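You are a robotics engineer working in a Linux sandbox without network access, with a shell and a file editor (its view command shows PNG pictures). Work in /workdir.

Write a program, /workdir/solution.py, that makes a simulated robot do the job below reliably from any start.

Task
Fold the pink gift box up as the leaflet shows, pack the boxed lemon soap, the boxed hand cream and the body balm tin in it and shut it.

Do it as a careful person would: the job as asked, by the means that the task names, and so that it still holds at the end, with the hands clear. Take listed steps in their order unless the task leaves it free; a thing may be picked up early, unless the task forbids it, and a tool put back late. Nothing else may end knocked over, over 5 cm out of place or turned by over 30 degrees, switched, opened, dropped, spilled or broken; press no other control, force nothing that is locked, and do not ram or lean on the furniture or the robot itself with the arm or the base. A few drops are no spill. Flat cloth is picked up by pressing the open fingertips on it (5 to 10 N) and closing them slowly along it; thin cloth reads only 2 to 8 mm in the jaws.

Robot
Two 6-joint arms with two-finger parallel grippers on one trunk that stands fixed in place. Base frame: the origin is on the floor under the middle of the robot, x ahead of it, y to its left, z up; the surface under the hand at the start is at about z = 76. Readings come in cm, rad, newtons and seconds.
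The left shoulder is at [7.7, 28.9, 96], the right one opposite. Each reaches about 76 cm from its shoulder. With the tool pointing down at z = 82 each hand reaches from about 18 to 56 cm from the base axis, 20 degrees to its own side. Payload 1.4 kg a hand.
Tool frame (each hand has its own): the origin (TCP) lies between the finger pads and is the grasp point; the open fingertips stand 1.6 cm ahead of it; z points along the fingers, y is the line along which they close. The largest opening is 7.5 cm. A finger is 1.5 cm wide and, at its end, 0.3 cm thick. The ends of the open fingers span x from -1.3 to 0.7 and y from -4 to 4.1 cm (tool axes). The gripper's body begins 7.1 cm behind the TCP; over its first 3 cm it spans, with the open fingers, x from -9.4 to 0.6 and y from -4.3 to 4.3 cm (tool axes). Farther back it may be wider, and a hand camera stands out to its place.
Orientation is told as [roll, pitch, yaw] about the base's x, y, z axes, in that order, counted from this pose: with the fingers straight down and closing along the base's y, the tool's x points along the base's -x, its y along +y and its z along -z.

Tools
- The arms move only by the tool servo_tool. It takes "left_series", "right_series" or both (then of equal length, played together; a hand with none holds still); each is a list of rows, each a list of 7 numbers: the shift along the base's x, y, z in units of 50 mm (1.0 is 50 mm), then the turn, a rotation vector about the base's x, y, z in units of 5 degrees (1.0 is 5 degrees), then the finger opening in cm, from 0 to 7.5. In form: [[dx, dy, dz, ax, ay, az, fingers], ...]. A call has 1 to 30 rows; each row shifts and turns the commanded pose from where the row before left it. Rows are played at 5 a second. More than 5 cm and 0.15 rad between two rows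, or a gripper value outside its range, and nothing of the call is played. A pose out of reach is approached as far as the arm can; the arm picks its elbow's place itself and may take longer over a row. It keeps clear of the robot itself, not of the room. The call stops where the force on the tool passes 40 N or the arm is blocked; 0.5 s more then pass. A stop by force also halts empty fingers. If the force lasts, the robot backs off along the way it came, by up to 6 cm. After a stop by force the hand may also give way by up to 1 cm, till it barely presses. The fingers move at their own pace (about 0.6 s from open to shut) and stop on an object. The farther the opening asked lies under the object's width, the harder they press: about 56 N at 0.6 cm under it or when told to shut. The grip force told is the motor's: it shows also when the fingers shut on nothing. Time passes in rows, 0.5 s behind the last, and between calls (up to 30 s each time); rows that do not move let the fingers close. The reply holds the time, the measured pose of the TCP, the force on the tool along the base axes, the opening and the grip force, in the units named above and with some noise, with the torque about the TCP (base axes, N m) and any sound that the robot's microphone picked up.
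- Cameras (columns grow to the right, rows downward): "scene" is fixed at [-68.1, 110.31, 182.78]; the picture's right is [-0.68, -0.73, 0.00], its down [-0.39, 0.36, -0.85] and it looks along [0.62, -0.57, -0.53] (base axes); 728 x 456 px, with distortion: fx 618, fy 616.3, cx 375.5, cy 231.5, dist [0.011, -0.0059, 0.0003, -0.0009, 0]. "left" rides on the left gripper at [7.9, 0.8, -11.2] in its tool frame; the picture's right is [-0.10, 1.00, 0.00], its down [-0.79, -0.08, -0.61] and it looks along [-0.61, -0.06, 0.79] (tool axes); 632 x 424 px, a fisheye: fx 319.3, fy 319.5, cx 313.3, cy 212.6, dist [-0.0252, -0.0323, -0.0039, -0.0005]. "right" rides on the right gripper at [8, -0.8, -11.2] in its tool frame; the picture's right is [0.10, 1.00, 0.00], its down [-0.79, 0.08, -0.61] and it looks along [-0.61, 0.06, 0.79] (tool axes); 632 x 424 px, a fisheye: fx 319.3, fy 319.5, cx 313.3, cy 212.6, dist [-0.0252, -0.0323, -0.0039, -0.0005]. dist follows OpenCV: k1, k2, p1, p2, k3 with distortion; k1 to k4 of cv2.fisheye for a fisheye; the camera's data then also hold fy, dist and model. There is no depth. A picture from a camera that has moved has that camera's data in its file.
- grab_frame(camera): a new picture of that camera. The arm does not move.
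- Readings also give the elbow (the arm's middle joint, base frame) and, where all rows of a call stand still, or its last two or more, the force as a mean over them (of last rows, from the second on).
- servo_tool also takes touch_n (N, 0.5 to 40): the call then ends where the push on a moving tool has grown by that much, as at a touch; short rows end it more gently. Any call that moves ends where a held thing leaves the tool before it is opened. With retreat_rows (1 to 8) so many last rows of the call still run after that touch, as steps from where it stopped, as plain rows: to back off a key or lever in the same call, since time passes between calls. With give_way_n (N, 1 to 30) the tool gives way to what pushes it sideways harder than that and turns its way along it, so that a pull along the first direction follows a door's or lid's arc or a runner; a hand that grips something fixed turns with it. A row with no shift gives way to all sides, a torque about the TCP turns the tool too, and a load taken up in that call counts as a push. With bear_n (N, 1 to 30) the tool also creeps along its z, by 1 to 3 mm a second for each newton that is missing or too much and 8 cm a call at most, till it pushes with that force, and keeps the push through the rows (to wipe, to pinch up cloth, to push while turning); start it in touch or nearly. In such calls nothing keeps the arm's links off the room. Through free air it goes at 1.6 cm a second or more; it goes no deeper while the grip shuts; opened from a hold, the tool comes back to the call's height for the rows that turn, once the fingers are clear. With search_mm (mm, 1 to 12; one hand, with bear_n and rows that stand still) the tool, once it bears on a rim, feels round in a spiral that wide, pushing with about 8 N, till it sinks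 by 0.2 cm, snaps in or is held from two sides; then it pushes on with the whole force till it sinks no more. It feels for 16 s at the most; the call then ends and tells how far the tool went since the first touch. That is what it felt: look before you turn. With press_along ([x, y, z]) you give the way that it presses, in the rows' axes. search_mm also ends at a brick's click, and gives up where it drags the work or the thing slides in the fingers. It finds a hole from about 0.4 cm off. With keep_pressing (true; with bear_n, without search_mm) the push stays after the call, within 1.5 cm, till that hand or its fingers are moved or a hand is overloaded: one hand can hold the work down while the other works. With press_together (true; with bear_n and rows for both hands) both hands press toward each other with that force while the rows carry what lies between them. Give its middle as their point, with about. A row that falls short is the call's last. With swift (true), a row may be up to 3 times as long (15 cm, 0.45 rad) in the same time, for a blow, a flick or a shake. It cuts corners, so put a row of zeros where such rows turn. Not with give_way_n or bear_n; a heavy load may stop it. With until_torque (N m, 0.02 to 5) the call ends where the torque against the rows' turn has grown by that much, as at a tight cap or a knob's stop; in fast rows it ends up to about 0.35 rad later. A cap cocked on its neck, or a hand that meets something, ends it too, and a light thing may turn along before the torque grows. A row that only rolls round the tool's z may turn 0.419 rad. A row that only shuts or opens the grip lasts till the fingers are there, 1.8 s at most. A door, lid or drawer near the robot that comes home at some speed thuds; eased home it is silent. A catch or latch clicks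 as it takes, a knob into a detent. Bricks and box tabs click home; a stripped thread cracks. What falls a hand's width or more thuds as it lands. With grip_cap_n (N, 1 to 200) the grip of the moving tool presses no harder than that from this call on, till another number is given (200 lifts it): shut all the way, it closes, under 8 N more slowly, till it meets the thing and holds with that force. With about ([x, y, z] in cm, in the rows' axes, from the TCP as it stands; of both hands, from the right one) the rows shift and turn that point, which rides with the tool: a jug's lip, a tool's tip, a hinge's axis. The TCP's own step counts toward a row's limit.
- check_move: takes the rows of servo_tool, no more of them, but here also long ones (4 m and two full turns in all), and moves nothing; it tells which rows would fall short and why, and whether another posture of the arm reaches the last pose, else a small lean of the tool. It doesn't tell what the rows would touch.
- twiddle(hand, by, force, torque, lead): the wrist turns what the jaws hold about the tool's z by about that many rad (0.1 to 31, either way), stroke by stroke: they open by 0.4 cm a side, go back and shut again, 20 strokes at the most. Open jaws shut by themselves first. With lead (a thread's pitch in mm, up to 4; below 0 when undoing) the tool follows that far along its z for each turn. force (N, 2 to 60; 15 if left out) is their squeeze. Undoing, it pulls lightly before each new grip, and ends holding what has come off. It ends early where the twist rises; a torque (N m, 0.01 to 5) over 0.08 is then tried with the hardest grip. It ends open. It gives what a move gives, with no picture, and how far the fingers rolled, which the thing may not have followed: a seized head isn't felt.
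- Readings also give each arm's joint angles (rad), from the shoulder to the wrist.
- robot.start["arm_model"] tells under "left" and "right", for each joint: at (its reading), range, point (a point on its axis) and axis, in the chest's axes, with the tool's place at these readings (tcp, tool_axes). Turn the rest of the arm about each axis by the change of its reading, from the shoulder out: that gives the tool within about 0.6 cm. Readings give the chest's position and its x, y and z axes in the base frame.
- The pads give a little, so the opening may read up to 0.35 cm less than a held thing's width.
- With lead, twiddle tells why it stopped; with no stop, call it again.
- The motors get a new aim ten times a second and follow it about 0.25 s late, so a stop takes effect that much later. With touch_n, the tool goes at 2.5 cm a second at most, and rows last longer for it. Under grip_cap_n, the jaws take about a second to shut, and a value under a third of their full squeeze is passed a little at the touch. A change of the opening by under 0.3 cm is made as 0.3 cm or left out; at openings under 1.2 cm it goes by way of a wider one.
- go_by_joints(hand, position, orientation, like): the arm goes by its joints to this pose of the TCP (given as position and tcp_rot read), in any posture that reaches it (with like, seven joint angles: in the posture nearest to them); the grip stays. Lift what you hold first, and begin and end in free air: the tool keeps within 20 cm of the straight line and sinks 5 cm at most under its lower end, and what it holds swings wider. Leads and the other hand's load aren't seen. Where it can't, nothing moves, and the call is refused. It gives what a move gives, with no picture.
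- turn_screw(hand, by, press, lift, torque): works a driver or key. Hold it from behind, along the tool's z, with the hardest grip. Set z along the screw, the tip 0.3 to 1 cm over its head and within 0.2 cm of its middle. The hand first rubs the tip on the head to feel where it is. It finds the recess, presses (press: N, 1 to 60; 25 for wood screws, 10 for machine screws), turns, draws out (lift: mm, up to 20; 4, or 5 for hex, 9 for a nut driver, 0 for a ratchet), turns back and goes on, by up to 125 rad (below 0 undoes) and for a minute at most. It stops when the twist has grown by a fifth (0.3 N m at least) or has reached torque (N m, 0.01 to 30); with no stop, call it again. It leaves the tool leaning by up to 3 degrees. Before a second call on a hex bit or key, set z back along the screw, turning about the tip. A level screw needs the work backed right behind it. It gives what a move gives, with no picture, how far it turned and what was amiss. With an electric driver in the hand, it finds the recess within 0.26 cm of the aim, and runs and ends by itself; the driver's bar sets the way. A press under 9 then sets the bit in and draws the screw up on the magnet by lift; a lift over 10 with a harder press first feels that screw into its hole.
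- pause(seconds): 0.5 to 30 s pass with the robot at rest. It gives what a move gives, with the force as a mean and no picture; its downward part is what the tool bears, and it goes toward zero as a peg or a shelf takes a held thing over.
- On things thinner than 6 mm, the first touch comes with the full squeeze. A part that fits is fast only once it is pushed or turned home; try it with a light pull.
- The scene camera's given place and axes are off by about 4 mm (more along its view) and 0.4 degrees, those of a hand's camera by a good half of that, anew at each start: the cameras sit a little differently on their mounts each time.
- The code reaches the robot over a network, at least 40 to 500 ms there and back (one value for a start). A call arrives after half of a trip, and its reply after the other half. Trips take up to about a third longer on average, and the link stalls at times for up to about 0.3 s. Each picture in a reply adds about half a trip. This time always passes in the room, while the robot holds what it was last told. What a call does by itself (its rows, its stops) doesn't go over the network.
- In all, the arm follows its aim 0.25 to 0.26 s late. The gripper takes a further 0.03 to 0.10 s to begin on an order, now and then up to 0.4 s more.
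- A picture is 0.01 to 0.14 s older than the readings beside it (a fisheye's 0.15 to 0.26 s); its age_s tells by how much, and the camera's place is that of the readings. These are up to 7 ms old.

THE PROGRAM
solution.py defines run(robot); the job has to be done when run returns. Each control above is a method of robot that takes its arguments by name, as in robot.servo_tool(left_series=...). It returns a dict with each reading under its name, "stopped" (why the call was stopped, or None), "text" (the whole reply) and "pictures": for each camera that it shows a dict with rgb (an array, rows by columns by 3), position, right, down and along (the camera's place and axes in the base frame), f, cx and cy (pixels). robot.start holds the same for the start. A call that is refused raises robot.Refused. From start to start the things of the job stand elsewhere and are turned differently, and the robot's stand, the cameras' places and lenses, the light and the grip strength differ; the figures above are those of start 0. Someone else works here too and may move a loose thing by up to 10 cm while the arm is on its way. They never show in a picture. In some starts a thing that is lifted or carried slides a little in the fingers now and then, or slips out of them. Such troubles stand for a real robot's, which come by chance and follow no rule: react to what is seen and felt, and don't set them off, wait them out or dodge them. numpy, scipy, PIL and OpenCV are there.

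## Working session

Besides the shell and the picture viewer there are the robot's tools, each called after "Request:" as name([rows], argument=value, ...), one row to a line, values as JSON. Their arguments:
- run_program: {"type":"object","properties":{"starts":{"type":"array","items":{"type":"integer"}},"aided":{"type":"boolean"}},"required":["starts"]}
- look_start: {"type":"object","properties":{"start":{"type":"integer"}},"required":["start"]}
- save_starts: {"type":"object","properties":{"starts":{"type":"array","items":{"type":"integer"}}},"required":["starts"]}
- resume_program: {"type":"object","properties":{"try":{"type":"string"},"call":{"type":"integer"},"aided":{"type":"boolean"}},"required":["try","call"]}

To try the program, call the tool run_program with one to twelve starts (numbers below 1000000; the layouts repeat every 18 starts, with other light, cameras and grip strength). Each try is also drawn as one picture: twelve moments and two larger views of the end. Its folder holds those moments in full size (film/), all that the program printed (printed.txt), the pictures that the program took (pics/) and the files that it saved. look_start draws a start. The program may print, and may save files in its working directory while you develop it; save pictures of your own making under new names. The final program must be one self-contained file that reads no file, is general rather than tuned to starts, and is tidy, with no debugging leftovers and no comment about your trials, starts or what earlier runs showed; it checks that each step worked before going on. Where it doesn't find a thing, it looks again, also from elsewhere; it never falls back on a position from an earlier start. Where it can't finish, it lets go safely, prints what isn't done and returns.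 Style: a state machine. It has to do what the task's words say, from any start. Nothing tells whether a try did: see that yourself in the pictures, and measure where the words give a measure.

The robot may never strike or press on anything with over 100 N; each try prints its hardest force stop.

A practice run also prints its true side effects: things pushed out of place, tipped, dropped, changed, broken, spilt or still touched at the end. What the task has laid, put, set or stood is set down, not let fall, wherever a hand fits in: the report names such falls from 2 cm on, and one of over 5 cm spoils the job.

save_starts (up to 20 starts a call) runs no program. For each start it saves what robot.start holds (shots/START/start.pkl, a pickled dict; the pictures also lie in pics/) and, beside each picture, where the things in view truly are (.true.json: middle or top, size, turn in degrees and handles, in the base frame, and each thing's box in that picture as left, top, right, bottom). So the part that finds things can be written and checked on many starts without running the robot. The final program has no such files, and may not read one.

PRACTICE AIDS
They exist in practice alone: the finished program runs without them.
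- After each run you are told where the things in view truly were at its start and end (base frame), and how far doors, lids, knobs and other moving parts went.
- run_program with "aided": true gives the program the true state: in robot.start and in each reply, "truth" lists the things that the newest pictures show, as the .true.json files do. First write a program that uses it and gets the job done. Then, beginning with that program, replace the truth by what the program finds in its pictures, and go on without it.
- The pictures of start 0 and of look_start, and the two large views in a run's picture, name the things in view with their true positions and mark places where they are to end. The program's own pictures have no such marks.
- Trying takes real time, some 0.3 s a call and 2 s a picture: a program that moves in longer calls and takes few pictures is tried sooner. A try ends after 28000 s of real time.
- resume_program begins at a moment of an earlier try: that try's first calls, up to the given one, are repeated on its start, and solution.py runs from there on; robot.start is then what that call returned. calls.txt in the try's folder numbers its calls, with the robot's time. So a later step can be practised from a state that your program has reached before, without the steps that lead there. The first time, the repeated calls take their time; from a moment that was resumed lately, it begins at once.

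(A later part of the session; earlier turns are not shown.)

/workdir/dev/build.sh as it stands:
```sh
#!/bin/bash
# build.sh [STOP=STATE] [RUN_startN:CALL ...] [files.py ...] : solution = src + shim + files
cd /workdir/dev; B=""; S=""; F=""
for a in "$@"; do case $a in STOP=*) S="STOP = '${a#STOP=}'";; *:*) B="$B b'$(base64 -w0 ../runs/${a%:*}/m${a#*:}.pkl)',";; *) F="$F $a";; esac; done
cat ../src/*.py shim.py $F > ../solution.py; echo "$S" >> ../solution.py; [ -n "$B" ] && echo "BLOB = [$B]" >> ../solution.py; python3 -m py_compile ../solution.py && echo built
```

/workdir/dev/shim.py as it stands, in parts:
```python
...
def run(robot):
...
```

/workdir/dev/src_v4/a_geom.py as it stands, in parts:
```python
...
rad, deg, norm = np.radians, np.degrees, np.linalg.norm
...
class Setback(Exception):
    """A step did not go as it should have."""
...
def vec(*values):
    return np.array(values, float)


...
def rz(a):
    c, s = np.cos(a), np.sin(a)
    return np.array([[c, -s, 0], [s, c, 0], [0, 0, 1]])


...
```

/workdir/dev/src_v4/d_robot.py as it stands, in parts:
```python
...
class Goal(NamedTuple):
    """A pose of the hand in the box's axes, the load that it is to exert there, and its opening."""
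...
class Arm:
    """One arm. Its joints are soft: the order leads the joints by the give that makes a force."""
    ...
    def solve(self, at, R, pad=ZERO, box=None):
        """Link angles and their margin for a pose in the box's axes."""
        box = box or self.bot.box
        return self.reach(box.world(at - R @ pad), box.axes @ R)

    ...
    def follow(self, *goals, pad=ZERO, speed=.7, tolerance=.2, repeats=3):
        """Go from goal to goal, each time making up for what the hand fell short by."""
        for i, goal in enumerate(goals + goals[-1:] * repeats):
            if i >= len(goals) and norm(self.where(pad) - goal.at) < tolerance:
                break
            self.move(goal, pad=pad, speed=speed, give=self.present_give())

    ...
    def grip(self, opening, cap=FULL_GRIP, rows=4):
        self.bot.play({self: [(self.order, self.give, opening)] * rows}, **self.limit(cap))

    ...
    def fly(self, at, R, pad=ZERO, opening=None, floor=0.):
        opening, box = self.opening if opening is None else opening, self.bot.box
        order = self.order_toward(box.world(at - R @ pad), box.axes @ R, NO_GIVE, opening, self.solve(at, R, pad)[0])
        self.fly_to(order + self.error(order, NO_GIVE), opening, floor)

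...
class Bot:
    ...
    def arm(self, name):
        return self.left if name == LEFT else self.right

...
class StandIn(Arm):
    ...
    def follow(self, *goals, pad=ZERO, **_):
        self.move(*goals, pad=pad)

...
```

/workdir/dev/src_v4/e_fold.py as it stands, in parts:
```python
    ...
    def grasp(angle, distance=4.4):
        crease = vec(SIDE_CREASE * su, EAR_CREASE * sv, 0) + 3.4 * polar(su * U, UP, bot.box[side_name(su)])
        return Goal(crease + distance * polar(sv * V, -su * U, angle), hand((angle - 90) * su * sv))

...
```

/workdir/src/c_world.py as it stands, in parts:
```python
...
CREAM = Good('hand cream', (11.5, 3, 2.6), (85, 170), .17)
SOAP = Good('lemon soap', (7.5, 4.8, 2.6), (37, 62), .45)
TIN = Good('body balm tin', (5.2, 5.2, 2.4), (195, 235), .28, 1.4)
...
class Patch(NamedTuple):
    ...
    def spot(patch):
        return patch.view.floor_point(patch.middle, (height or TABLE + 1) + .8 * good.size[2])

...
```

```bash
cd /workdir/dev; cat e43.py; echo ------; cat e44.py; echo -----; cat brief.sh; grep -H "## PACK" ../runs/083_*/log.txt ../runs/082_*/log.txt; sed -n '/## PACK/,/## LID/p' ../runs/083_start70/log.txt
```

```text
_play = Bot.play
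def play(self, ways, **o):
    try: _play(self, ways, **o)
    finally:
        T = self.robot.T; s = f'  {self.robot.n}'
        for arm in self.arms:
            if arm in ways or arm.hold:
                at, R = arm.pose(); tip = forward(arm.name, arm.order + arm.error(arm.joints, NO_GIVE), arm.errors[SHIFT])[0]
                s += f" | {arm.name[0]} {at.round(1)} lead {(self.box.local(tip) - at).round(1)} F {(self.box.axes.T @ arm.force).round().astype(int)} g{arm.width:.1f}"
        print(s, ' '.join(f"{AB(n)}{T[n]['now']:.1f}" for n in WATCH))
Bot.play = play
def main(job):
    global WATCH
    bot = job.bot
    if job.state is State.FRONT_WALL:
        WATCH = ['wall top', 'inner wall', 'front wall']
        arm, R = bot.left, hand(-90)
        bot.right.park()
        arm.hover(vec(0, 8, 9), R, opening=SHUT)
        for v, f, dwell in ((8, 28, 0), (8, 28, 4), (7.7, 24, 0), (8.3, 24, 0), (7.4, 24, 0)):
            print('VARIANT', v, f, dwell)
            arm.follow(Goal(vec(0, v, 6.2), R))
            arm.move(Goal(vec(0, v, 5.3), R, -f * UP), speed=.5)
            if dwell: bot.wait(dwell)
            arm.move(Goal(vec(0, v, 8), R))
    elif job.state is State.EARS:
        WATCH = ['near front ear']
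        job.turn_ears()
    else:
        WATCH = ['far side']
        job.raise_sides()
------
WATCH = ['far side']
def main(job):
    job.state = job.survey()
    _w = Bot.wait
    def wait(self, s):
        _w(self, s); print('   wait', round(s, 1), self.right.width, self.right.force.round(), self.robot.T['far side']['now'])
    Bot.wait = wait
    while job.tries['loosening the', 'far side'] < 1: job.raise_sides()
-----
#!/bin/bash
# one line per start: ops, plus troubles
for d in /workdir/runs/$(printf %03d $1)_start${2:-*}; do echo "== ${d##*/}"; grep -E "^> |^## RECOVER|Setback|Stopped|While|FORCE|UNSEEN|TEXT|^END|Error" $d/log.txt | grep -v "heard: click" | sed -E 's/^> ([a-z_]+).* (@[0-9]+) t[0-9]+$/\1\2/' | awk '/^[a-z_]+@/{printf "%s ",$0;next}{print "\n   " substr($0,1,170)}' | sed 's/loosen/lo/g;s/_side/S/g;s/turn_ear/ear/g;s/carry_box/carry/g;s/drag_blank/drag/g;s/_front/F/g;s/pack_good/pack/g;s/fold_//g;s/level_wall_top/level/;s/hold_tray/hold/g' | grep -v '^$'; done
../runs/083_start65/log.txt:## PACK @461 t943 fw89 wt87 iw92 bw38 f57 Fs89 Ffe90 Fbe87 Fw91? Ns90 Nfe90? Nbe87 Nw90? [33.2 -2.1 -3. ] []
../runs/083_start67/log.txt:## PACK @419 t925 fw89 wt86 iw93 bw40 f57 Fs89 Ffe90 Fbe88 Fw90? Ns90 Nfe90 Nbe87 Nw89? [32.7 -2.1 -3. ] []
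../runs/083_start68/log.txt:## PACK @399 t901 fw89 wt86 iw93 bw40 f57 Fs89 Ffe90 Fbe87? Fw90? Ns90 Nfe90 Nbe87 Nw90? [32.9 -1.9 -3. ] []
../runs/083_start68/log.txt:## PACK @419 t955 fw89 wt86 iw93 bw40 f57? Fs89 Ffe90? Fbe87 Fw90 Ns90 Nfe90? Nbe87 Nw90 [32.9 -1.9 -3. ] []
../runs/083_start69/log.txt:## PACK @467 t931 fw89 wt86 iw93 bw39 f59 Fs89 Ffe90 Fbe87 Fw90? Ns90 Nfe90 Nbe87 Nw89? [33.4 -2.1 -3. ] []
../runs/083_start70/log.txt:## PACK @456 t860 fw90 wt82 iw97 bw39 f57 Fs89 Ffe90? Fbe85 Fw90? Ns90 Nfe90? Nbe87 Nw89 [33.1 -1.4 -3. ] []
../runs/083_start71/log.txt:## PACK @416 t896 fw90 wt85 iw94 bw40 f58 Fs89 Ffe90 Fbe87 Fw90? Ns90 Nfe90 Nbe87 Nw89? [32.9 -1.7 -2. ] []
../runs/083_start71/log.txt:## PACK @481 t1042 fw90 wt85 iw94 bw40 f58? Fs89 Ffe90 Fbe87 Fw90 Ns90 Nfe90? Nbe87 Nw89? [32.9 -1.7 -2. ] []
../runs/082_start54/log.txt:## PACK @420 t991 fw90 wt85 iw94 bw39 f56 Fs89 Ffe90 Fbe88 Fw91? Ns91 Nfe90 Nbe88 Nw90? [32.5 -1.7 -4. ] []
../runs/082_start56/log.txt:## PACK @451 t907 fw90 wt85 iw94 bw39 f57 Fs89 Ffe90 Fbe85 Fw90? Ns90 Nfe90? Nbe87 Nw90? [33.  -2.4 -3. ] []
../runs/082_start56/log.txt:## PACK @474 t965 fw89 wt87 iw92 bw38 f57? Fs89 Ffe90 Fbe85 Fw90 Ns90 Nfe90? Nbe87 Nw90? [33.  -2.4 -3. ] []
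../runs/082_start57/log.txt:## PACK @424 t871 fw89 wt86 iw93 bw38 f58 Fs89 Ffe90 Fbe87 Fw91? Ns90 Nfe90? Nbe87 Nw89? [32.8 -1.9 -3. ] []
../runs/082_start59/log.txt:## PACK @410 t995 fw89 wt86 iw93 bw39 f58 Fs89 Ffe90 Fbe87? Fw91? Ns90 Nfe90 Nbe88 Nw90? [32.9 -1.7 -3. ] []
../runs/082_start60/log.txt:## PACK @421 t872 fw89 wt86 iw93 bw40 f57 Fs89 Ffe90 Fbe85 Fw90? Ns90 Nfe90? Nbe87 Nw90? [33.9 -2.  -3. ] []
../runs/082_start62/log.txt:## PACK @413 t789 fw90 wt84 iw95 bw40 f57 Fs89 Ffe90 Fbe86? Fw93? Ns90 Nfe90 Nbe87 Nw89? [32.8 -2.1 -3. ] []
## PACK @456 t860 fw90 wt82 iw97 bw39 f57 Fs89 Ffe90? Fbe85 Fw90? Ns90 Nfe90? Nbe87 Nw89 [33.1 -1.4 -3. ] []
  look@459 r 151/160 s13 e[-0.2  0.   0.4] 
  good hand cream [57.4 -6.7 76.9 94.4] [57.4, -6.8, 78.3] -85.0 0
> pack_good hand cream @459 t870
  look@468 r 87/110 s1 e[-0.2  0.   0.4] wt72/82
  = fw90 wt82 iw97 bw39 f57? Fs89 Ffe90? Fbe85 Fw90 Ns90 Nfe90? Nbe87 Nw89? [33.1 -1.4 -3. ]
  look@476 r 46/113 s1 BAD e[-0.2  0.   0.4] wt72/82
  good hand cream [37.7 -1.4 76.2 84.8] [37.8, -1.3, 77.6] 85.0 0
  look@478 r 52/80 s16 e[-0.3 -0.   0.2] 
  good body balm tin [ 58.1 -19.6  77.1   1.5] [58.1, -19.3, 78.2] -87.0 0
> pack_good body balm tin @478 t900
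  look@487 r 131/143 s14 e[-0.3 -0.  -0.1] wt71/82
  = fw90 wt82 iw97 bw39 f57? Fs89 Ffe90? Fbe85 Fw90 Ns90 Nfe90? Nbe87 Nw89 [33.1 -1.4 -3. ]
  look@494 r 113/125 s1 e[-0.3 -0.1  0.6] wt71/82
  good body balm tin [30.   1.7 76.3 -5.7] [30.4, 2.0, 77.5] 88.0 0
  look@496 r 135/149 s9 e[-0.3 -0.1  0.4] wt71/82 Ffe83/90
  good lemon soap [56.3  7.2 77.  94.6] [56.6, 7.1, 78.3] -85.0 0
> pack_good lemon soap @496 t929
  look@505 r 67/72 s6 e[-0.3 -0.2  0.2] wt71/82
  = fw90 wt82 iw97? bw39 f57 Fs89? Ffe90? Fbe85 Fw90 Ns90? Nfe90? Nbe87? Nw89 [33.1 -1.4 -3. ]
  look@513 r 46/76 s1 e[-0.3 -0.2  0.2] wt71/82
  good lemon soap [ 47.6 -25.8  76.   86.1] [47.6, -26.0, 77.3] -94.0 0
  look@516 r 55/97 s3 e[-0.3 -0.2  0.1] wt71/82
  good lemon soap [ 47.5 -26.3  75.9  86.4] [47.6, -26.0, 77.3] -94.0 0
> pack_good lemon soap @516 t960
  look@526 r 181/237 s13 e[-0.2 -0.2  0.1] wt71/82 Nfe86/90
  = fw90 wt82 iw97 bw40 f57? Fs89 Ffe90? Fbe85 Fw90? Ns90 Nfe90 Nbe87 Nw89 [33.  -1.4 -3. ]
  look@534 r 175/231 s8 e[-0.3 -0.2  0. ] wt71/82 Nfe86/90
  good lemon soap [30.5 -5.4 76.1 -1.1] [30.3, -5.2, 77.6] 177.0 0
## LID @534 t984 fw90 wt82 iw97 bw40 f57? Fs89 Ffe90? Fbe85 Fw90? Ns90 Nfe90 Nbe87 Nw89 [33.  -1.4 -3. ] []
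```

```bash
cd /workdir; cat src/d_robot.py
```

```text
# ---------------------------------------------------------------- the robot

OPEN, SHUT, FULL_GRIP = 7.5, 0., 200.
PLATE_RIM = grid([PLATE[1, 0]], range(-42, 43), np.linspace(*PLATE[:, 2], 5))
TRUNK = np.array([(x, y, z, .8) for x, z in ((16.4, 80), (16.4, 82.5), (16.4, 85), (13, 85), (9, 85))
                  for y in range(-42, 43, 2)] + [(-4.5, 0, z, 3) for z in range(86, 140, 3)])
JOINT_TRAVEL = vec(35, 35, 30, 22, 20, 8)
NO_GIVE, MOST_GIVE = np.zeros(6), rad([5, 7, 6, 13, 13, 13])
PARKING = (((24, 21, 96), 0, 0, 0), ((32, 38, 97), 0, 0, 0), ((36, 46, 97), -40, 20, -10), ((22, 30, 99), 0, 0, 0))
OVERVIEWS = ((0, 2, 17, 0, 0), (0, 6, 14, -70, -15), (-6, 10, 22, 0, 0))


class Goal(NamedTuple):
    """A pose of the hand in the box's axes, the load that it is to exert there, and its opening."""
    at: np.ndarray
    R: np.ndarray
    force: np.ndarray = ZERO
    torque: np.ndarray = ZERO
    opening: float = None


class Arm:
    """One arm. Its joints are soft: the order leads the joints by the give that makes a force."""

    def __init__(self, bot, name):
        self.bot, self.name = bot, name
        start = bot.robot.start
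        self.take(start)
        self.order, self.give, self.anchor = self.joints, NO_GIVE, self.joints
        self.opening, self.cap, self.least_margin = OPEN, FULL_GRIP, 0.
        self.hold, self.grasp, self.load = None, None, np.zeros((0, 3))
        (tip, R, *_), (position, axes) = forward(name, self.joints), camera_pose(start['pictures'][name])
        self.seat = R.T @ (position - tip), R.T @ axes

    def take(self, reply):
        R = Rotation.from_euler('xyz', reply[self.name + '_tcp_rot']).as_matrix() @ DOWN
        self.joints = inverse(self.name, reply[self.name + '_position'] + R @ TIP, R)[0]
        self.width, self.force = reply[self.name + '_grip_width'], np.array(reply[self.name + '_contact_force'])

    @property
    def errors(self):
        return self.bot.belief.state[PART[self.name]]

    def frame(self, links):
        return forward(self.name, links, self.errors[SHIFT])

    def reach(self, tip, R):
        return inverse(self.name, tip - self.errors[SHIFT], R)

    def balls(self):
        return arm_balls(self.frame(self.links()), self.opening)

    def error(self, q, give, errors=None):
        """How far the links stand from the motors' readings."""
        e = self.errors if errors is None else errors
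        return e[OFFSET] + e[PLAY] + e[FLEX] * (gravity_torque(self.name, q) - STIFFNESS * give)

    def links(self):
        return self.joints + self.error(self.joints, self.order - self.joints)

    def aimed_links(self):
        return self.order - self.give + self.error(self.order - self.give, self.give)

    def order_for(self, links, give):
        order = links - self.error(links - self.error(links, give), give) + give
        return np.clip(order, LIMITS[:, 0] + .02, LIMITS[:, 1] - .02)

    def order_toward(self, tip, R, give, opening, before):
        """The order for a pose, or for the nearest one that the arm reaches and that keeps it off its own plate."""
        for _ in range(3):
            links, margin = self.reach(tip, R)
            if margin < .03:
                links, misfit = nearest(self.name, tip - self.errors[SHIFT], R, before)
                if misfit > 2.5:
                    raise Setback(f'a place is out of the {self.name} arm\'s reach')
            order = self.order_for(links, give)
            lacking = self.bot.caution - .2 - self.plate_gap(order, opening)
            if lacking <= 0:
                break
            tip = tip + (lacking + .1) * U
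        return order

    def pose(self, pad=ZERO):
        """Where a spot of the hand is, and the hand's axes, in the box's axes."""
        box, (tip, R, *_) = self.bot.box, self.frame(self.links())
        return box.local(tip + R @ pad), box.axes.T @ R

    def where(self, pad=ZERO):
        return self.pose(pad)[0]

    def solve(self, at, R, pad=ZERO, box=None):
        """Link angles and their margin for a pose in the box's axes."""
        box = box or self.bot.box
        return self.reach(box.world(at - R @ pad), box.axes @ R)

    def way(self, goals, pad=ZERO, speed=1.5, spin=.1, give=None, opening=None):
        """Rows of (order, give, opening) that take a spot of the hand straight from goal to goal."""
        box, rows, order = self.bot.box, [], self.order
        tip, R, *_ = self.frame(self.aimed_links())
        at, R, held = box.local(tip + R @ pad), box.axes.T @ R, self.give
        opening = self.opening if opening is None else opening
        for goal in goals:
            _, _, places, axes = self.frame(self.solve(goal.at, goal.R, pad, box)[0])
            load = np.cross(axes, box.world(goal.at) - places) / 100 @ box.axes @ goal.force + axes @ box.axes @ goal.torque
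            wanted = load / STIFFNESS if give is None else give
            swing, wide = rotvec(goal.R @ R.T), opening if goal.opening is None else goal.opening
            count = int(max(norm(goal.at - at) / speed, norm(swing) / spin + norm(wanted - held) / .04)) + 1
            for t in np.arange(1, count + 1) / count:
                axes, part, gape = turn(t * swing) @ R, held + t * (wanted - held), opening + t * (wide - opening)
                order = self.order_toward(box.world(at + t * (goal.at - at) - axes @ pad), box.axes @ axes, part, gape, order)
                rows.append((order, part, gape))
            at, R, held, opening = goal.at, goal.R, wanted, wide
        return rows

    def move(self, *goals, cap=None, **manner):
        self.bot.play({self: self.way(goals, **manner)}, **self.limit(cap))

    def present_give(self):
        give = self.order - self.joints
        return give / max(1, np.abs(give / MOST_GIVE).max())

    def follow(self, *goals, pad=ZERO, speed=.7, tolerance=.2, repeats=3):
        """Go from goal to goal, each time making up for what the hand fell short by."""
        for i, goal in enumerate(goals + goals[-1:] * repeats):
            if i >= len(goals) and norm(self.where(pad) - goal.at) < tolerance:
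                break
            self.move(goal, pad=pad, speed=speed, give=self.present_give())

    def limit(self, cap):
        """Options that cap the fingers' force; a cap stays until it is changed."""
        options, self.cap = {} if cap in (None, self.cap) else {'grip_cap_n': cap}, cap or self.cap
        return options

    def grip(self, opening, cap=FULL_GRIP, rows=4):
        self.bot.play({self: [(self.order, self.give, opening)] * rows}, **self.limit(cap))

    def holds_card(self):
        return .1 < self.width < .6

    def carries(self):
        """Whether the fingers are meant to be shut hard on something."""
        return len(self.load) > 0 or self.opening == SHUT and self.cap == FULL_GRIP

    def rise(self, height, opening=None):
        (at, R), other = self.pose(), self.bot.other(self)
        if self.hold and not other.hold and self.gap(self.solve(vec(*at[:2], height), R)[0], OPEN, other.balls()) < 3:
            other.park()
        self.hold = None
        if at[2] < height:
            self.move(Goal(vec(*at[:2], height), R, opening=opening), speed=2.5)

    def fade(self, q):
        self.bot.belief.fade(self.name, min(.97, np.exp(-norm(q - self.anchor) / 1.2)))
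        self.anchor = q

    def gap(self, q, opening, things):
        """The least gap between the arm and these balls."""
        frame, middles, radii = self.frame(q), things[:, :3], things[:, 3]
        tip, R, *_ = frame
        near = norm(middles - tip, axis=1) < 32
        close = (middles[near] - tip) @ R
        return min((hand_distance(close, opening) - radii[near]).min(initial=9),
                   (cdist(self.load, close) - radii[near]).min(initial=9),
                   *((segment_distance(middles, a, b) - radii).min() - radius for a, b, radius in limbs(frame)[1:]))

    def plate_gap(self, order, opening):
        """The gap that the robot reckons between its own plate and the hand, which it takes to be where it is ordered."""
        tip, R, *_ = forward(self.name, order)
        return hand_distance((PLATE_RIM[norm(PLATE_RIM - tip, axis=1) < 22] - tip) @ R, opening).min(initial=9)

    def room(self, q, opening, things):
        """The least gap between the arm and these balls, the table and its own shoulder."""
        tip, R, P, _ = self.frame(q)
        corners = hand_corners(opening) @ R.T + tip
        return min(self.gap(q, opening, things), corners[:, 2].min() - TABLE,
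                   segment_distance(corners, P[0] - 12 * UP, P[1]).min() - 6,
                   segment_distance(corners, P[1], P[2]).min() - 4)

    def route(self, start, end, opening, floor):
        """Postures from start to end between which the arm keeps clear of everything."""
        things, chance = self.bot.obstacles(self), np.random.default_rng(0)
        ends = [(q, self.room(q, opening, things)) for q in (start, end)]

        def free(a, b):
            for q in chance.permutation(np.linspace(a, b, int(np.abs(b - a) @ JOINT_TRAVEL / 2) + 2)):
                needed = min(2, *(gap - .3 + .1 * np.abs(q - at) @ JOINT_TRAVEL for at, gap in ends))
                if self.room(q, opening, things) < needed or self.frame(q)[0][2] < TABLE + floor:
                    return False
            return True

        for attempt in range(2000):
            count = 0 if attempt == 0 else 1 + attempt % 2 * (attempt > 60)
            detour = [np.clip(start + t * (end - start) + chance.normal(0, min(.1 + attempt * .003, .6), 6),
                              LIMITS[:, 0] + .15, LIMITS[:, 1] - .15) for t in np.sort(chance.random(count))]
            postures = [start, *detour, end]
            if all(free(a, b) for a, b in zip(postures, postures[1:])):
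                return postures
        raise Setback(f'the {self.name} arm finds no free way')

    def fly_to(self, links, opening=None, floor=0.):
        """Go through free air to a posture, with the fingertips at least so far above the table."""
        opening, self.hold = self.opening if opening is None else opening, None
        self.fade(links)
        postures = self.route(self.aimed_links(), links, max(opening, self.width), floor)
        rows = []
        for a, b in zip(postures, postures[1:]):
            count = int(max(np.abs(b - a) @ JOINT_TRAVEL / 4, np.abs(b - a).max() / .14)) + 1
            rows += [(self.order_for(q, NO_GIVE), NO_GIVE, opening) for q in np.linspace(a, b, count + 1)[1:]]
        self.bot.play({self: rows})

    def fly(self, at, R, pad=ZERO, opening=None, floor=0.):
        opening, box = self.opening if opening is None else opening, self.bot.box
        order = self.order_toward(box.world(at - R @ pad), box.axes @ R, NO_GIVE, opening, self.solve(at, R, pad)[0])
        self.fly_to(order + self.error(order, NO_GIVE), opening, floor)

    def park(self):
        """Go out of the way of the box and of the other arm."""
        s, things = SIDE[self.name], self.bot.obstacles(self)
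        places = [self.reach(vec(x, s * y, z), hand(s * yaw, lean_u, s * lean_v))[0]
                  for (x, y, z), yaw, lean_u, lean_v in PARKING[self.name == RIGHT:]]
        best = max(places, key=lambda q: min(self.room(q, OPEN, things), 3.5))
        if np.abs(best - self.links()).max() > .15:
            self.rise(9.5 if self.hold else 2)
            self.fly_to(best)

    def glance(self, *guesses):
        return self.bot.look(self.bot.view(self.name), *guesses)

    def flies_to_look(self, tip, R, opening):
        """Fly to a pose in the base frame if there is room for that, and tell whether there was."""
        links, margin = self.reach(vec(*tip), R)
        if margin < .08 or self.room(links, opening, self.bot.obstacles(self)) < 1.5:
            return False
        self.fly_to(links, opening)
        return True

    def overview(self, u, v, z, yaw, lean):
        s = SIDE[self.name]
        x, y, z = self.bot.box.world(vec(u, s * v, z))
        return (np.clip(x, 27, 42), y, z), hand(s * yaw, 0, s * lean)

    def viewpoints(self, name):
        """Postures in which the hand's camera should show the angle of a panel, the best first."""
        bot, box, index, rated = self.bot, self.bot.box, crease_index(name), []
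        view = View(self.name, bot.robot.start['pictures'][self.name], bot.gains[self.name], bot.other(self).balls())
        view.position, view.axes = self.camera_at(self.joints, NO_GIVE, self.errors)
        view.blank_out(*self.frame(self.joints + self.error(self.joints, NO_GIVE))[:2], SHUT)
        things, middle = bot.obstacles(self), box.middle(name)
        for angles, spot in itertools.product(grid(range(-90, 91, 45), (0, 25), (-30, 0, 30)), ((2, 0, 9), (6, 0, 13))):
            links, margin = self.reach(middle - hand(*angles) @ spot, hand(*angles))
            if margin > .15 and self.room(links, OPEN, things) > 3:
                view.position, view.axes = self.camera_at(self.order_for(links, NO_GIVE), NO_GIVE, self.errors)
                edges = Edges(view, box)
                slopes = np.abs((edges.motion[:, index] * view.slope(edges.point, edges.normal)).sum(1))
                worth = np.minimum(slopes, 40) @ np.where(edges.lined, .6, 1) * ramp(len(slopes), 25, 80)
                rated.append((worth / (1 + np.abs(links - self.joints) @ JOINT_TRAVEL / 120), links))
        return [links for worth, links in sorted(rated, key=lambda pair: -pair[0]) if worth > 50]

    def looks_at(self, name, guesses):
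        """Look at a panel from the best places until it shows, and tell whether it did."""
        for links in self.viewpoints(name)[:9:3]:
            self.fly_to(links, SHUT)
            if self.bot.look(self.bot.view(self.name), *guesses, about=name).shows(name):
                return True
        return False

    def inspect(self, name, *guesses, from_here=True):
        """Measure the angle of a panel that has just been worked on, if need be from other places."""
        bot, free = self.bot, self.bot.other(self) if self.hold else self
        if not (from_here and bot.look(bot.view(self.name), *guesses, about=name).shows(name) or free.looks_at(name, guesses)):
            bot.doubted = name
            raise Setback(f'the {name} is not seen')

    def hover(self, at, R, pad=ZERO, opening=None):
        """Fly to where a piece of work begins, and make sure that the box is still in its place."""
        self.fly(at, R, pad, opening)
        before, fit = self.bot.box.place, self.glance()
        if fit and (norm(self.bot.box.place - before) > 2.5 or fit.expected[0] > 50 and fit.share < .35):
            raise Setback('the box is not where it was')

    def camera_at(self, q, give, errors):
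        tip, R, *_ = forward(self.name, q + self.error(q, give, errors), errors[SHIFT])
        return tip + R @ (self.seat[0] + errors[SEAT][:3]), R @ turn(errors[SEAT][3:]) @ self.seat[1]


class Bot:
    """Both arms, the cameras and what is believed about the box and the things around it."""

    def __init__(self, robot):
        self.robot, self.belief, self.heard = robot, Belief(), ''
        self.left, self.right = self.arms = Arm(self, LEFT), Arm(self, RIGHT)
        self.gains = {camera: white_balance(picture) for camera, picture in robot.start['pictures'].items()}
        self.things, self.caution, self.doubted = {}, .4, None

    @property
    def box(self):
        return self.belief.box

    def arm(self, name):
        return self.left if name == LEFT else self.right

    def other(self, arm):
        return self.arm(OTHER[arm.name])

    def fixtures(self):
        return np.vstack([TRUNK, *self.things.values()])

    def obstacles(self, arm):
        card = self.box.surface(rims=True)
        return np.vstack([balls(card[card[:, 2] > TABLE + .6], .15), self.fixtures(), self.other(arm).balls()])

    def play(self, ways, **options):
        """Play each arm's rows, those of two arms stretched to the same length."""
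        length, rows = max(map(len, ways.values())), {arm: [(arm.order, arm.give, arm.opening)] for arm in ways}
        for i in range(1, length + 1):
            targets = {arm: way[-(-i * len(way) // length) - 1] for arm, way in ways.items()}
            steps = [tool_step(arm.name, rows[arm][-1][0], target[0]) for arm, target in targets.items()]
            count = int(max(max(norm(shift) / 4.5, norm(swing) / .135) for shift, swing in steps)) + 1
            for arm, (order, give, opening) in targets.items():
                rows[arm] += [(q, give, opening) for q in np.linspace(rows[arm][-1][0], order, count + 1)[1:]]
        for i in range(0, max(map(len, rows.values())) - 1, 30):
            series = {arm.name + '_series': servo_rows(arm.name, own[i:i + 31]) for arm, own in rows.items()}
            reply = self.robot.servo_tool(**series, **options)
            loss = re.search(r'row (\d+) \((\w+) hand\): the held thing left', reply['stopped'] or '')
            done = i + (int(loss[1]) if loss else 30)
            for arm, own in rows.items():
                arm.order, arm.give, arm.opening = own[:done + 1][-1]
            if loss and not self.arm(loss[2]).carries():
                rest = {arm: rows.get(arm, [])[done:] or [(arm.order, arm.give, arm.opening)] for arm in self.arms}
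                self.take(reply)
                return self.play(rest)
            if self.take(reply):
                raise Setback(reply['stopped'] or 'an arm fell short of its place')

    def take(self, reply):
        """Take in a reply, and tell whether the robot has dropped an arm's order."""
        for arm in self.arms:
            arm.take(reply)
        self.heard += ' '.join(line for line in reply['text'].splitlines() if line.startswith('heard'))
        self.caution += .4 * ("would meet the robot's body" in reply['text'] and self.caution < 1.5)
        short = [arm for arm in self.arms if reply['stopped'] or f'{arm.name} hand out of reach' in reply['text']]
        for arm in short:
            arm.order, arm.give = arm.joints, NO_GIVE
        return bool(short)

    def wait(self, seconds):
        self.take(self.robot.pause(seconds=seconds))

    def view(self, camera, picture=None):
        picture = picture or self.robot.grab_frame(camera=camera)['pictures'][camera]
        hiding = np.vstack([arm.balls() for arm in self.arms if arm.name != camera])
        if camera == SCENE:
            return View(camera, picture, self.gains[camera], hiding)
        arm, (position, axes) = self.arm(camera), camera_pose(picture)
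        R = axes @ arm.seat[1].T
        q = inverse(camera, position - R @ arm.seat[0], R)[0]
        arm.fade(q)
        view = View(camera, picture, self.gains[camera], hiding, functools.partial(arm.camera_at, q, arm.order - q))
        view.place(self.belief.state)
        view.blank_out(*arm.frame(q + arm.error(q, arm.order - q))[:2], arm.width)
        return view

    def look(self, view, *guesses, about=None):
        """Update the belief from a view, trying it also with each guess at crease angles; about one panel, only if that shows."""
        priors = [copy.deepcopy(self.belief) for _ in range(1 + len(guesses))]
        for prior, guess in zip(priors[1:], guesses):
            for name, angle in guess.items():
                prior.expect(name, angle, 8)
        fit = max((Fit(view, prior) for prior in priors), key=lambda f: f.score)
        if fit.share < .75:
            view.place(self.belief.state)
            pose = self.seek([view], self.belief.state[POSE], (12, 12, rad(24)))
            for prior in priors:
                prior.reset(POSE, pose, (2, 2, .1))
            moved = max((Fit(view, prior) for prior in priors), key=lambda f: f.score)
            fit = moved if moved.score > fit.score + 25 else fit
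        if fit.shows(about) if about else fit.sound:
            self.belief = fit.belief
        view.place(self.belief.state)
        return fit

    def can(self, routine, pose, slack):
        """Whether the arms would have room for a routine with the box at some pose."""
        try:
            routine(Rehearsal(self, pose, slack))
        except Setback:
            return False
        return True

    def seek(self, views, around, spans):
        points = self.box.local(self.box.surface())
        return search(views, points, np.ones(len(points)), around, spans)[0]


class StandIn(Arm):
    """An arm in a rehearsal: it goes straight from goal to goal."""

    def __init__(self, bot, arm):
        self.__dict__.update(arm.__dict__, bot=bot, least_margin=.06 + .06 * bot.slack, hold=None)

    def way(self, goals, pad=ZERO, opening=None, **_):
        return super().way(goals, pad, speed=99, spin=9, opening=opening)

    def order_toward(self, tip, R, give, opening, before):
        links, margin = self.reach(tip, R)
        if margin < self.least_margin:
            raise Setback(f'a place is out of the {self.name} arm\'s reach')
        return self.order_for(links, give)

    def follow(self, *goals, pad=ZERO, **_):
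        self.move(*goals, pad=pad)

    def fly_to(self, links, opening=None, floor=0.):
        self.bot.play({self: [(self.order_for(links, NO_GIVE), NO_GIVE, self.opening if opening is None else opening)]})

    def rise(self, height, opening=None):
        self.hold = None

    def glance(self, *guesses):
        return None

    def inspect(self, name, *guesses, **_):
        pass

    def park(self):
        self.hold = None


class Rehearsal(Bot):
    """Goes through moves in thought, with the box at some pose, and raises Setback where room is short."""

    def __init__(self, bot, pose, slack):
        self.belief, self.slack, self.heard = copy.deepcopy(bot.belief), slack, ''
        self.belief.state[POSE] = pose
        self.left, self.right = self.arms = [StandIn(self, arm) for arm in bot.arms]
        self.things, self.fixed, self.caution = bot.things, bot.fixtures(), bot.caution

    def play(self, ways, **options):
        for arm, way in ways.items():
            for arm.order, arm.give, arm.opening in way:
                arm.joints, arm.width = arm.order - arm.give, max(arm.opening, .2)
                other = self.other(arm)
                if (joint_margin(arm.order) < arm.least_margin - .035
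                        or arm.plate_gap(arm.order, arm.opening) < self.slack + self.caution
                        or arm.gap(arm.links(), arm.opening, self.fixed) < self.slack
                        or other.hold and arm.gap(arm.links(), arm.opening, other.balls()) < self.slack + 1):
                    raise Setback(f'the {arm.name} arm has no room')

    def wait(self, seconds):
        pass


def tool_step(h, a, b):
    """The shift of the tool centre point and the turn of the hand between two postures."""
    (tip_a, R_a, *_), (tip_b, R_b, *_) = forward(h, a), forward(h, b)
    return tip_b - tip_a - (R_b - R_a) @ TIP, rotvec(R_b @ R_a.T)


def servo_rows(h, rows):
    """What servo_tool takes to lead a hand on from the first of these rows of (order, give, opening)."""
    steps = [(*tool_step(h, a[0], b[0]), b[2]) for a, b in zip(rows, rows[1:])]
    return [np.r_[shift / 5, deg(swing) / 5, opening].tolist() for shift, swing, opening in steps]
```

```bash
cd /workdir/dev; cat > e45.py <<'EOF'
CASES = {860: (CREAM, (9.3, 0, 8), 0), 896: (TIN, (2, 8.4, 8), None), 931: (SOAP, (2.5, -3, 8), None), 925: (SOAP, (10.6, 0, 8), None), 901: (CREAM, (0, 6, 8), 90), 943: (TIN, (5, 0, 8), None)}
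def main(job):
    global pack_good
    which, where, az = CASES[min(CASES, key=lambda t: abs(t - job.bot.robot.t))]; real = pack_good; done = []
    def fake(bot, good, grasp):
        if good is not which or done or norm(grasp.spot.at[:2]) > 9: return real(bot, good, grasp)
        done.append(1); arm = grasp.arm; gl = Arm.glance
        def drop(self, *g):
            Arm.glance = gl; R = grasp.spot.R
            if az is not None:
                Rs = [rz(rad(a)) @ R for a in range(-90, 91, 15)]
                Rs = [r for r in Rs if arm.solve(vec(*where), r)[1] > .1]
                R = min(Rs, key=lambda r: abs(np.sin(np.arctan2(r[1, 0], r[0, 0]) - rad(az))))
            arm.fly(vec(*where), R, floor=7); arm.follow(Goal(vec(*where), R)); arm.grip(7, rows=5)
            print('DROPPED', [(k, v['centre'], v['yaw'], v['tilt']) for k, v in bot.robot.T.items() if good.name in k])
            raise Setback('dev drop')
        Arm.glance = drop
        return real(bot, good, grasp)
    pack_good = fake
    job.run()
EOF
export OMP_NUM_THREADS=1; ./build.sh STOP=LID 083_start70:456 083_start71:416 083_start69:467 083_start67:419 083_start68:399 083_start65:461 e45.py
```

```text
built
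```

Request:
resume_program(try="083_start70", call=456, aided=true)

```text
start 70: the program ran to its end; ended at 1256 s after 184 calls; force stops 0; side effects: boxed hand cream was let fall 4 cm into its place; picture: runs/088_start70/film.png
truly, at the start (base frame, cm): pink gift box middle [29.8, -14.9, 76.1], turned -159.0 degrees; boxed lemon soap middle [56.6, 7.1, 78.3], turned -85.0 degrees; pink gift box inside top [29.9, -15.1, 76.3], turned -159.0 degrees; boxed hand cream middle [57.4, -6.8, 78.3], turned -85.0 degrees; body balm tin middle [58.1, -19.3, 78.2], turned -87.0 degrees; gift box leaflet middle [45.3, 37.7, 89.3], turned -85.0 degrees; pink gift box back wall middle [33.8, -25.5, 76.1], turned to -0.0 degrees (shut 90.0, open 0.0); pink gift box lid middle [37.5, -35.5, 76.1], turned to 0.0 degrees (shut 90.0, open 0.0); pink gift box right back ear middle [22.8, -29.5, 76.1], turned to 0.0 degrees (shut 90.0, open 0.0); pink gift box left back ear middle [44.7, -21.3, 76.1], turned to 0.0 degrees (shut 90.0, open 0.0); pink gift box right lid wing middle [27.6, -39.5, 76.1], turned to 0.0 degrees (shut 90.0, open 0.0); pink gift box left lid wing middle [47.6, -32.0, 76.1], turned to 0.0 degrees (shut 90.0, open 0.0); pink gift box right side middle [18.8, -19.0, 76.1], turned to 0.0 degrees (shut 90.0, open 0.0); pink gift box left side middle [40.8, -10.8, 76.1], turned to 0.0 degrees (shut 90.0, open 0.0); pink gift box lid flap middle [41.1, -45.1, 76.1], turned to 0.0 degrees (shut 90.0, open 0.0); pink gift box front wall middle [25.9, -4.4, 76.1], turned to -0.0 degrees (shut 90.0, open 0.0)
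truly, at the end (base frame, cm): pink gift box middle [31.4, -1.8, 76.1], turned 178.0 degrees; boxed lemon soap middle [56.6, 7.1, 78.3], turned -85.0 degrees; pink gift box inside top [31.4, -2.0, 76.3], turned 178.0 degrees; boxed hand cream middle [45.9, -5.1, 79.9], turned -2.0 degrees; body balm tin middle [58.1, -19.3, 78.2], turned -87.0 degrees; pink gift box lid flap middle [30.4, -27.9, 90.6], turned to 57.3 degrees (shut 90.0, open 0.0); pink gift box lid middle [30.7, -21.3, 83.8], turned to -0.9 degrees (shut 90.0, open 0.0); pink gift box left lid wing middle [39.4, -20.7, 85.6], turned to 89.9 degrees (shut 90.0, open 0.0); pink gift box wall top middle [31.7, 6.5, 81.3], turned to 82.1 degrees (shut 90.0, open 0.0); pink gift box right lid wing middle [22.0, -20.1, 85.6], turned to 89.0 degrees (shut 90.0, open 0.0); pink gift box right front ear middle [25.4, 6.7, 78.7], turned to 89.6 degrees (shut 90.0, open 0.0); pink gift box front wall middle [31.7, 6.9, 78.7], turned to 89.5 degrees (shut 90.0, open 0.0); pink gift box inner wall middle [31.7, 6.1, 78.8], turned to 97.0 degrees (shut 90.0, open 0.0); pink gift box left front ear middle [37.9, 6.3, 78.7], turned to 89.6 degrees (shut 90.0, open 0.0); pink gift box right side middle [22.2, -1.5, 78.7], turned to 89.7 degrees (shut 90.0, open 0.0); gift box leaflet middle [45.3, 37.7, 89.3], turned -85.0 degrees
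truly, parts that move: pink gift box back wall turns from 90 (shut) to 0 (open) degrees: -0 at the start, -2.1 to 40.1 on the way, 35.9 at the end; pink gift box lid turns from 90 (shut) to 0 (open) degrees: 0 at the start, -0.9 to 13.1 on the way, -0.9 at the end; pink gift box right back ear turns from 90 (shut) to 0 (open) degrees: 0 at the start, 0 to 90 on the way, 86.6 at the end; pink gift box left back ear turns from 90 (shut) to 0 (open) degrees: 0 at the start, 0 to 85.3 on the way, 85.2 at the end; pink gift box right lid wing turns from 90 (shut) to 0 (open) degrees: 0 at the start, 0 to 153.9 on the way, 89 at the end; pink gift box left lid wing turns from 90 (shut) to 0 (open) degrees: 0 at the start, 0 to 155.3 on the way, 89.9 at the end; pink gift box right side turns from 90 (shut) to 0 (open) degrees: 0 at the start, 0 to 90.1 on the way, 89.7 at the end; pink gift box left side turns from 90 (shut) to 0 (open) degrees: 0 at the start, 0 to 89.4 on the way, 89.2 at the end
```

```bash
cd /workdir; cut -c1-200 runs/088_start70/log.txt | head -90
```

```text
  look@459 r 153/160 s16 e[-0.2  0.1  0.4] 
  good hand cream [57.3 -6.8 76.8 94.6] [57.4, -6.8, 78.3] -85.0 0
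> pack_good hand cream @459 t870
DROPPED [('boxed hand cream', [43.9, -1.7, 81.4], -3.0, 53)]
Setback: dev drop.
## RECOVER @470 t896 fw90 wt82 iw97 bw39 f57? Fs89 Ffe90 Fbe85 Fw90 Ns90 Nfe90? Nbe87 Nw89? [33.1 -1.4 -3. ] [4.0, 6.95]
  look@481 l 205/231 s1 e[-0.1 -0.  -0.3] wt72/82 Ffe80/90 Nfe85/90
  look@484 r 218/254 s2 e[-0.   0.1 -0.2] wt72/82 Nfe85/90
## PACK @484 t928 fw90 wt82 iw97 bw39 f57? Fs89 Ffe90? Fbe85 Fw90? Ns90 Nfe90 Nbe87 Nw89 [33.1 -1.4 -3. ] []
  look@486 r 98/130 s9 e[-0.   0.  -0.4] wt72/82 Nfe85/90
  look@488 r 99/113 s8 e[-0.   0.  -0.3] wt72/82 Nfe85/90
  look@490 r 97/106 s2 e[-0.  -0.  -0.2] wt72/82 Nfe85/90
  good hand cream [45.6 -2.1 79.2 -1.8 39.3 91.3] [45.6, -1.9, 80.5] -2.0 37
> slide_free hand cream [45.6 -2.1 79.2 -0.   0.7  1.6] @490 t937
  = fw90 wt82 iw97 bw38? f57? Fs89 Ffe90? Fbe85 Fw90 Ns90? Nfe90? Nbe87? Nw89? [32.8 -1.5 -3. ]
  look@502 r 32/81 s2 BAD e[ 0.3  0.1 -0.2] wt72/82
  look@504 r 65/85 s6 e[ 0.2  0.1 -0.2] wt72/82 Nfe85/90
  look@506 r 81/95 s8 e[ 0.1  0.  -0.1] wt72/82 Nfe85/90
  good hand cream [45.7 -2.3 79.  -2.7 37.4  1.5] [45.4, -2.2, 80.4] -3.0 36
> slide_free hand cream [45.7 -2.3 79.  -0.   0.7  0. ] @506 t972
  = fw90 wt82 iw97 bw37 f57? Fs89 Ffe90? Fbe85 Fw90 Ns90? Nfe90? Nbe87? Nw89? [32.5 -1.5 -2. ]
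  look@516 r 34/75 s3 BAD e[ 0.4  0.  -1.1] wt72/82
  look@518 r 60/84 s5 e[ 0.4  0.  -1.1] wt72/82 Nfe85/90
  look@520 r 80/95 s11 e[ 0.3  0.  -1. ] wt72/82 Ffe80/90 Nfe85/90
  good hand cream [45.5 -2.8 79.2 -3.7 37.4  1.3] [45.2, -2.6, 80.4] -4.0 36
> slide_free hand cream [45.5 -2.8 79.2 -0.1  0.7  0. ] @520 t1002
  = fw90 wt82 iw97 bw37? f57? Fs89 Ffe90 Fbe85 Fw90 Ns90? Nfe90? Nbe87? Nw89? [32.3 -1.6 -2. ]
  look@530 r 30/75 s4 BAD e[ 0.5  0.1 -1. ] wt72/82
  look@532 r 59/84 s9 e[ 0.5  0.1 -1. ] wt72/82 Nfe85/90
  look@534 r 80/96 s0 e[ 0.  -0.1  0.7] wt72/82 Ffe80/90 Nfe85/90
  good hand cream [45.5 -2.8 78.8 -3.3 35.4 -0.3] [45.3, -2.7, 80.3] -3.0 34
> slide_free hand cream [45.5 -2.8 78.8 -0.1  0.6 -0. ] @534 t1031
  = fw90 wt82 iw97 bw37? f57? Fs89 Ffe90 Fbe85 Fw90 Ns90? Nfe90? Nbe87? Nw89? [32.1 -1.6 -2. ]
  look@544 r 18/75 s2 BAD e[ 0.2 -0.1  0.7] wt72/82
  look@546 r 60/81 s0 e[-0.2  0.1 -0.8] wt72/82 Nfe85/90
  look@548 r 79/93 s5 e[-0.3 -0.1 -0.3] wt72/82 Ffe80/90 Nfe85/90
  good hand cream [45.1 -3.2 78.7 -3.5 35.4 -0.1] [45.2, -3.0, 80.3] -3.0 34
> slide_free hand cream [45.1 -3.2 78.7 -0.1  0.6 -0. ] @548 t1062
  = fw90 wt82 iw97 bw36? f57? Fs89 Ffe90 Fbe85 Fw90 Ns90? Nfe90? Nbe87? Nw89? [32.  -1.6 -2. ]
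  look@558 r 43/75 s4 e[-0.1 -0.2 -0.5] wt72/82
  look@560 r 64/85 s1 e[-0.1 -0.2 -0.4] wt72/82 Nfe85/90
  look@562 r 83/96 s1 e[-0.1 -0.2 -0.3] wt72/82 bw39/36 Ffe80/90 Nfe85/90
  good hand cream [45.2 -3.8 78.7 -1.9 35.3  0.8] [45.2, -3.5, 80.2] -2.0 33
> slide_free hand cream [45.2 -3.8 78.7 -0.   0.6  0. ] @562 t1091
  = fw90 wt82 iw97 bw36? f57? Fs89 Ffe90 Fbe85 Fw90 Ns90? Nfe90? Nbe87? Nw89? [31.9 -1.7 -2. ]
  look@572 r 46/74 s2 e[-0.  -0.1 -0.3] wt72/82 bw39/36
  look@574 r 65/83 s2 e[-0.1 -0.1 -0.3] wt72/82 bw39/36 Nfe85/90
  look@576 r 84/96 s1 e[-0.1 -0.1 -0.2] wt72/82 bw40/36 Ffe80/90 Nfe85/90
  good hand cream [45.3 -4.1 78.7 -2.8 34.1  0.2] [45.2, -3.8, 80.2] -3.0 33
> slide_free hand cream [45.3 -4.1 78.7 -0.   0.6  0. ] @576 t1120
  = fw90? wt82 iw97 bw36 f57? Fs89 Ffe90 Fbe85 Fw90 Ns90? Nfe90? Nbe87? Nw89? [31.7 -1.7 -2. ]
  look@586 r 25/73 s0 BAD e[ 0.1 -0.1 -0.2] wt72/82 bw40/36
  look@588 r 57/82 s2 e[ 0.1 -0.1 -0.2] wt72/82 bw39/36 Nfe85/90
  look@590 r 85/98 s2 e[ 0.  -0.1 -0.1] wt72/82 bw40/36 Ffe80/90 Nfe85/90
  good hand cream [45.3 -4.3 78.9 -2.3 34.1  0.7] [45.3, -4.0, 80.1] -2.0 32
> slide_free hand cream [45.3 -4.3 78.9 -0.   0.6  0. ] @590 t1150
  = fw90? wt82 iw97 bw36 f57? Fs89 Ffe90 Fbe85 Fw90 Ns90? Nfe90? Nbe87? Nw89? [31.7 -1.7 -2. ]
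  look@600 r 33/70 s1 BAD e[ 0.  -0.1 -0.1] wt72/82 bw40/36
  look@602 r 55/84 s3 e[ 0.  -0.1 -0.1] wt72/82 bw39/36 Nfe85/90
  look@604 r 85/97 s4 e[-0.  -0.1 -0. ] wt72/82 bw40/36 Ffe80/90 Nfe85/90
  good hand cream [45.6 -4.4 78.7 -3.1 32.7  1.1] [45.4, -4.2, 80.1] -3.0 31
> slide_free hand cream [45.6 -4.4 78.7 -0.1  0.6  0. ] @604 t1179
  = fw90? wt82 iw97? bw36? f57? Fs89 Ffe90 Fbe85 Fw90 Ns90? Nfe90? Nbe87? Nw89? [31.4 -1.8 -2. ]
  look@614 r 33/72 s4 BAD e[ 0.3 -0.  -0. ] wt72/82 bw40/36 Nfe85/90
  look@616 r 63/77 s0 e[-0.3 -0.1 -0.1] wt72/82 bw40/36 Nfe85/90
  look@618 r 83/96 s1 e[-0.2 -0.1 -0.1] wt72/82 bw40/36 Ffe80/90 Nfe85/90
  good hand cream [45.6 -4.5 78.3 -2.9 30.9  0.2] [45.6, -4.3, 80.0] -3.0 30
> slide_free hand cream [45.6 -4.5 78.3 -0.1  0.5  0. ] @618 t1209
  = fw90? wt82 iw97? bw36? f57? Fs89 Ffe90 Fbe85 Fw90 Ns90? Nfe90? Nbe87? Nw89? [31.4 -1.8 -2. ]
  look@628 r 39/70 s2 e[-0.1 -0.1 -0.2] wt72/82 bw40/36 Nfe85/90
  look@630 r 64/76 s1 e[-0.2 -0.1 -0.1] wt72/82 bw40/36 Nfe85/90
  look@632 r 84/95 s0 e[-0.2 -0.1 -0.1] wt72/82 bw40/36 Ffe80/90 Nfe85/90
  good hand cream [45.8 -4.8 78.6 -2.6 30.2  1.2] [45.8, -4.6, 79.9] -3.0 29
> slide_free hand cream [45.8 -4.8 78.6 -0.   0.5  0. ] @632 t1237
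  = fw90? wt82? iw97? bw36? f57? Fs89 Ffe90 Fbe85 Fw90 Ns90? Nfe90? Nbe87? Nw89? [31.4 -1.8 -2. ]
Stopped: packing the hand cream was tried 12 times. Not done: the goods are packed; the lid is shut.
END PACK calls 640 sim 1256 real 235 fw90 wt82 iw97 bw36? f57 Fs89? Ffe90 Fbe85? Fw90 Ns90 Nfe90 Nbe87? Nw89
```

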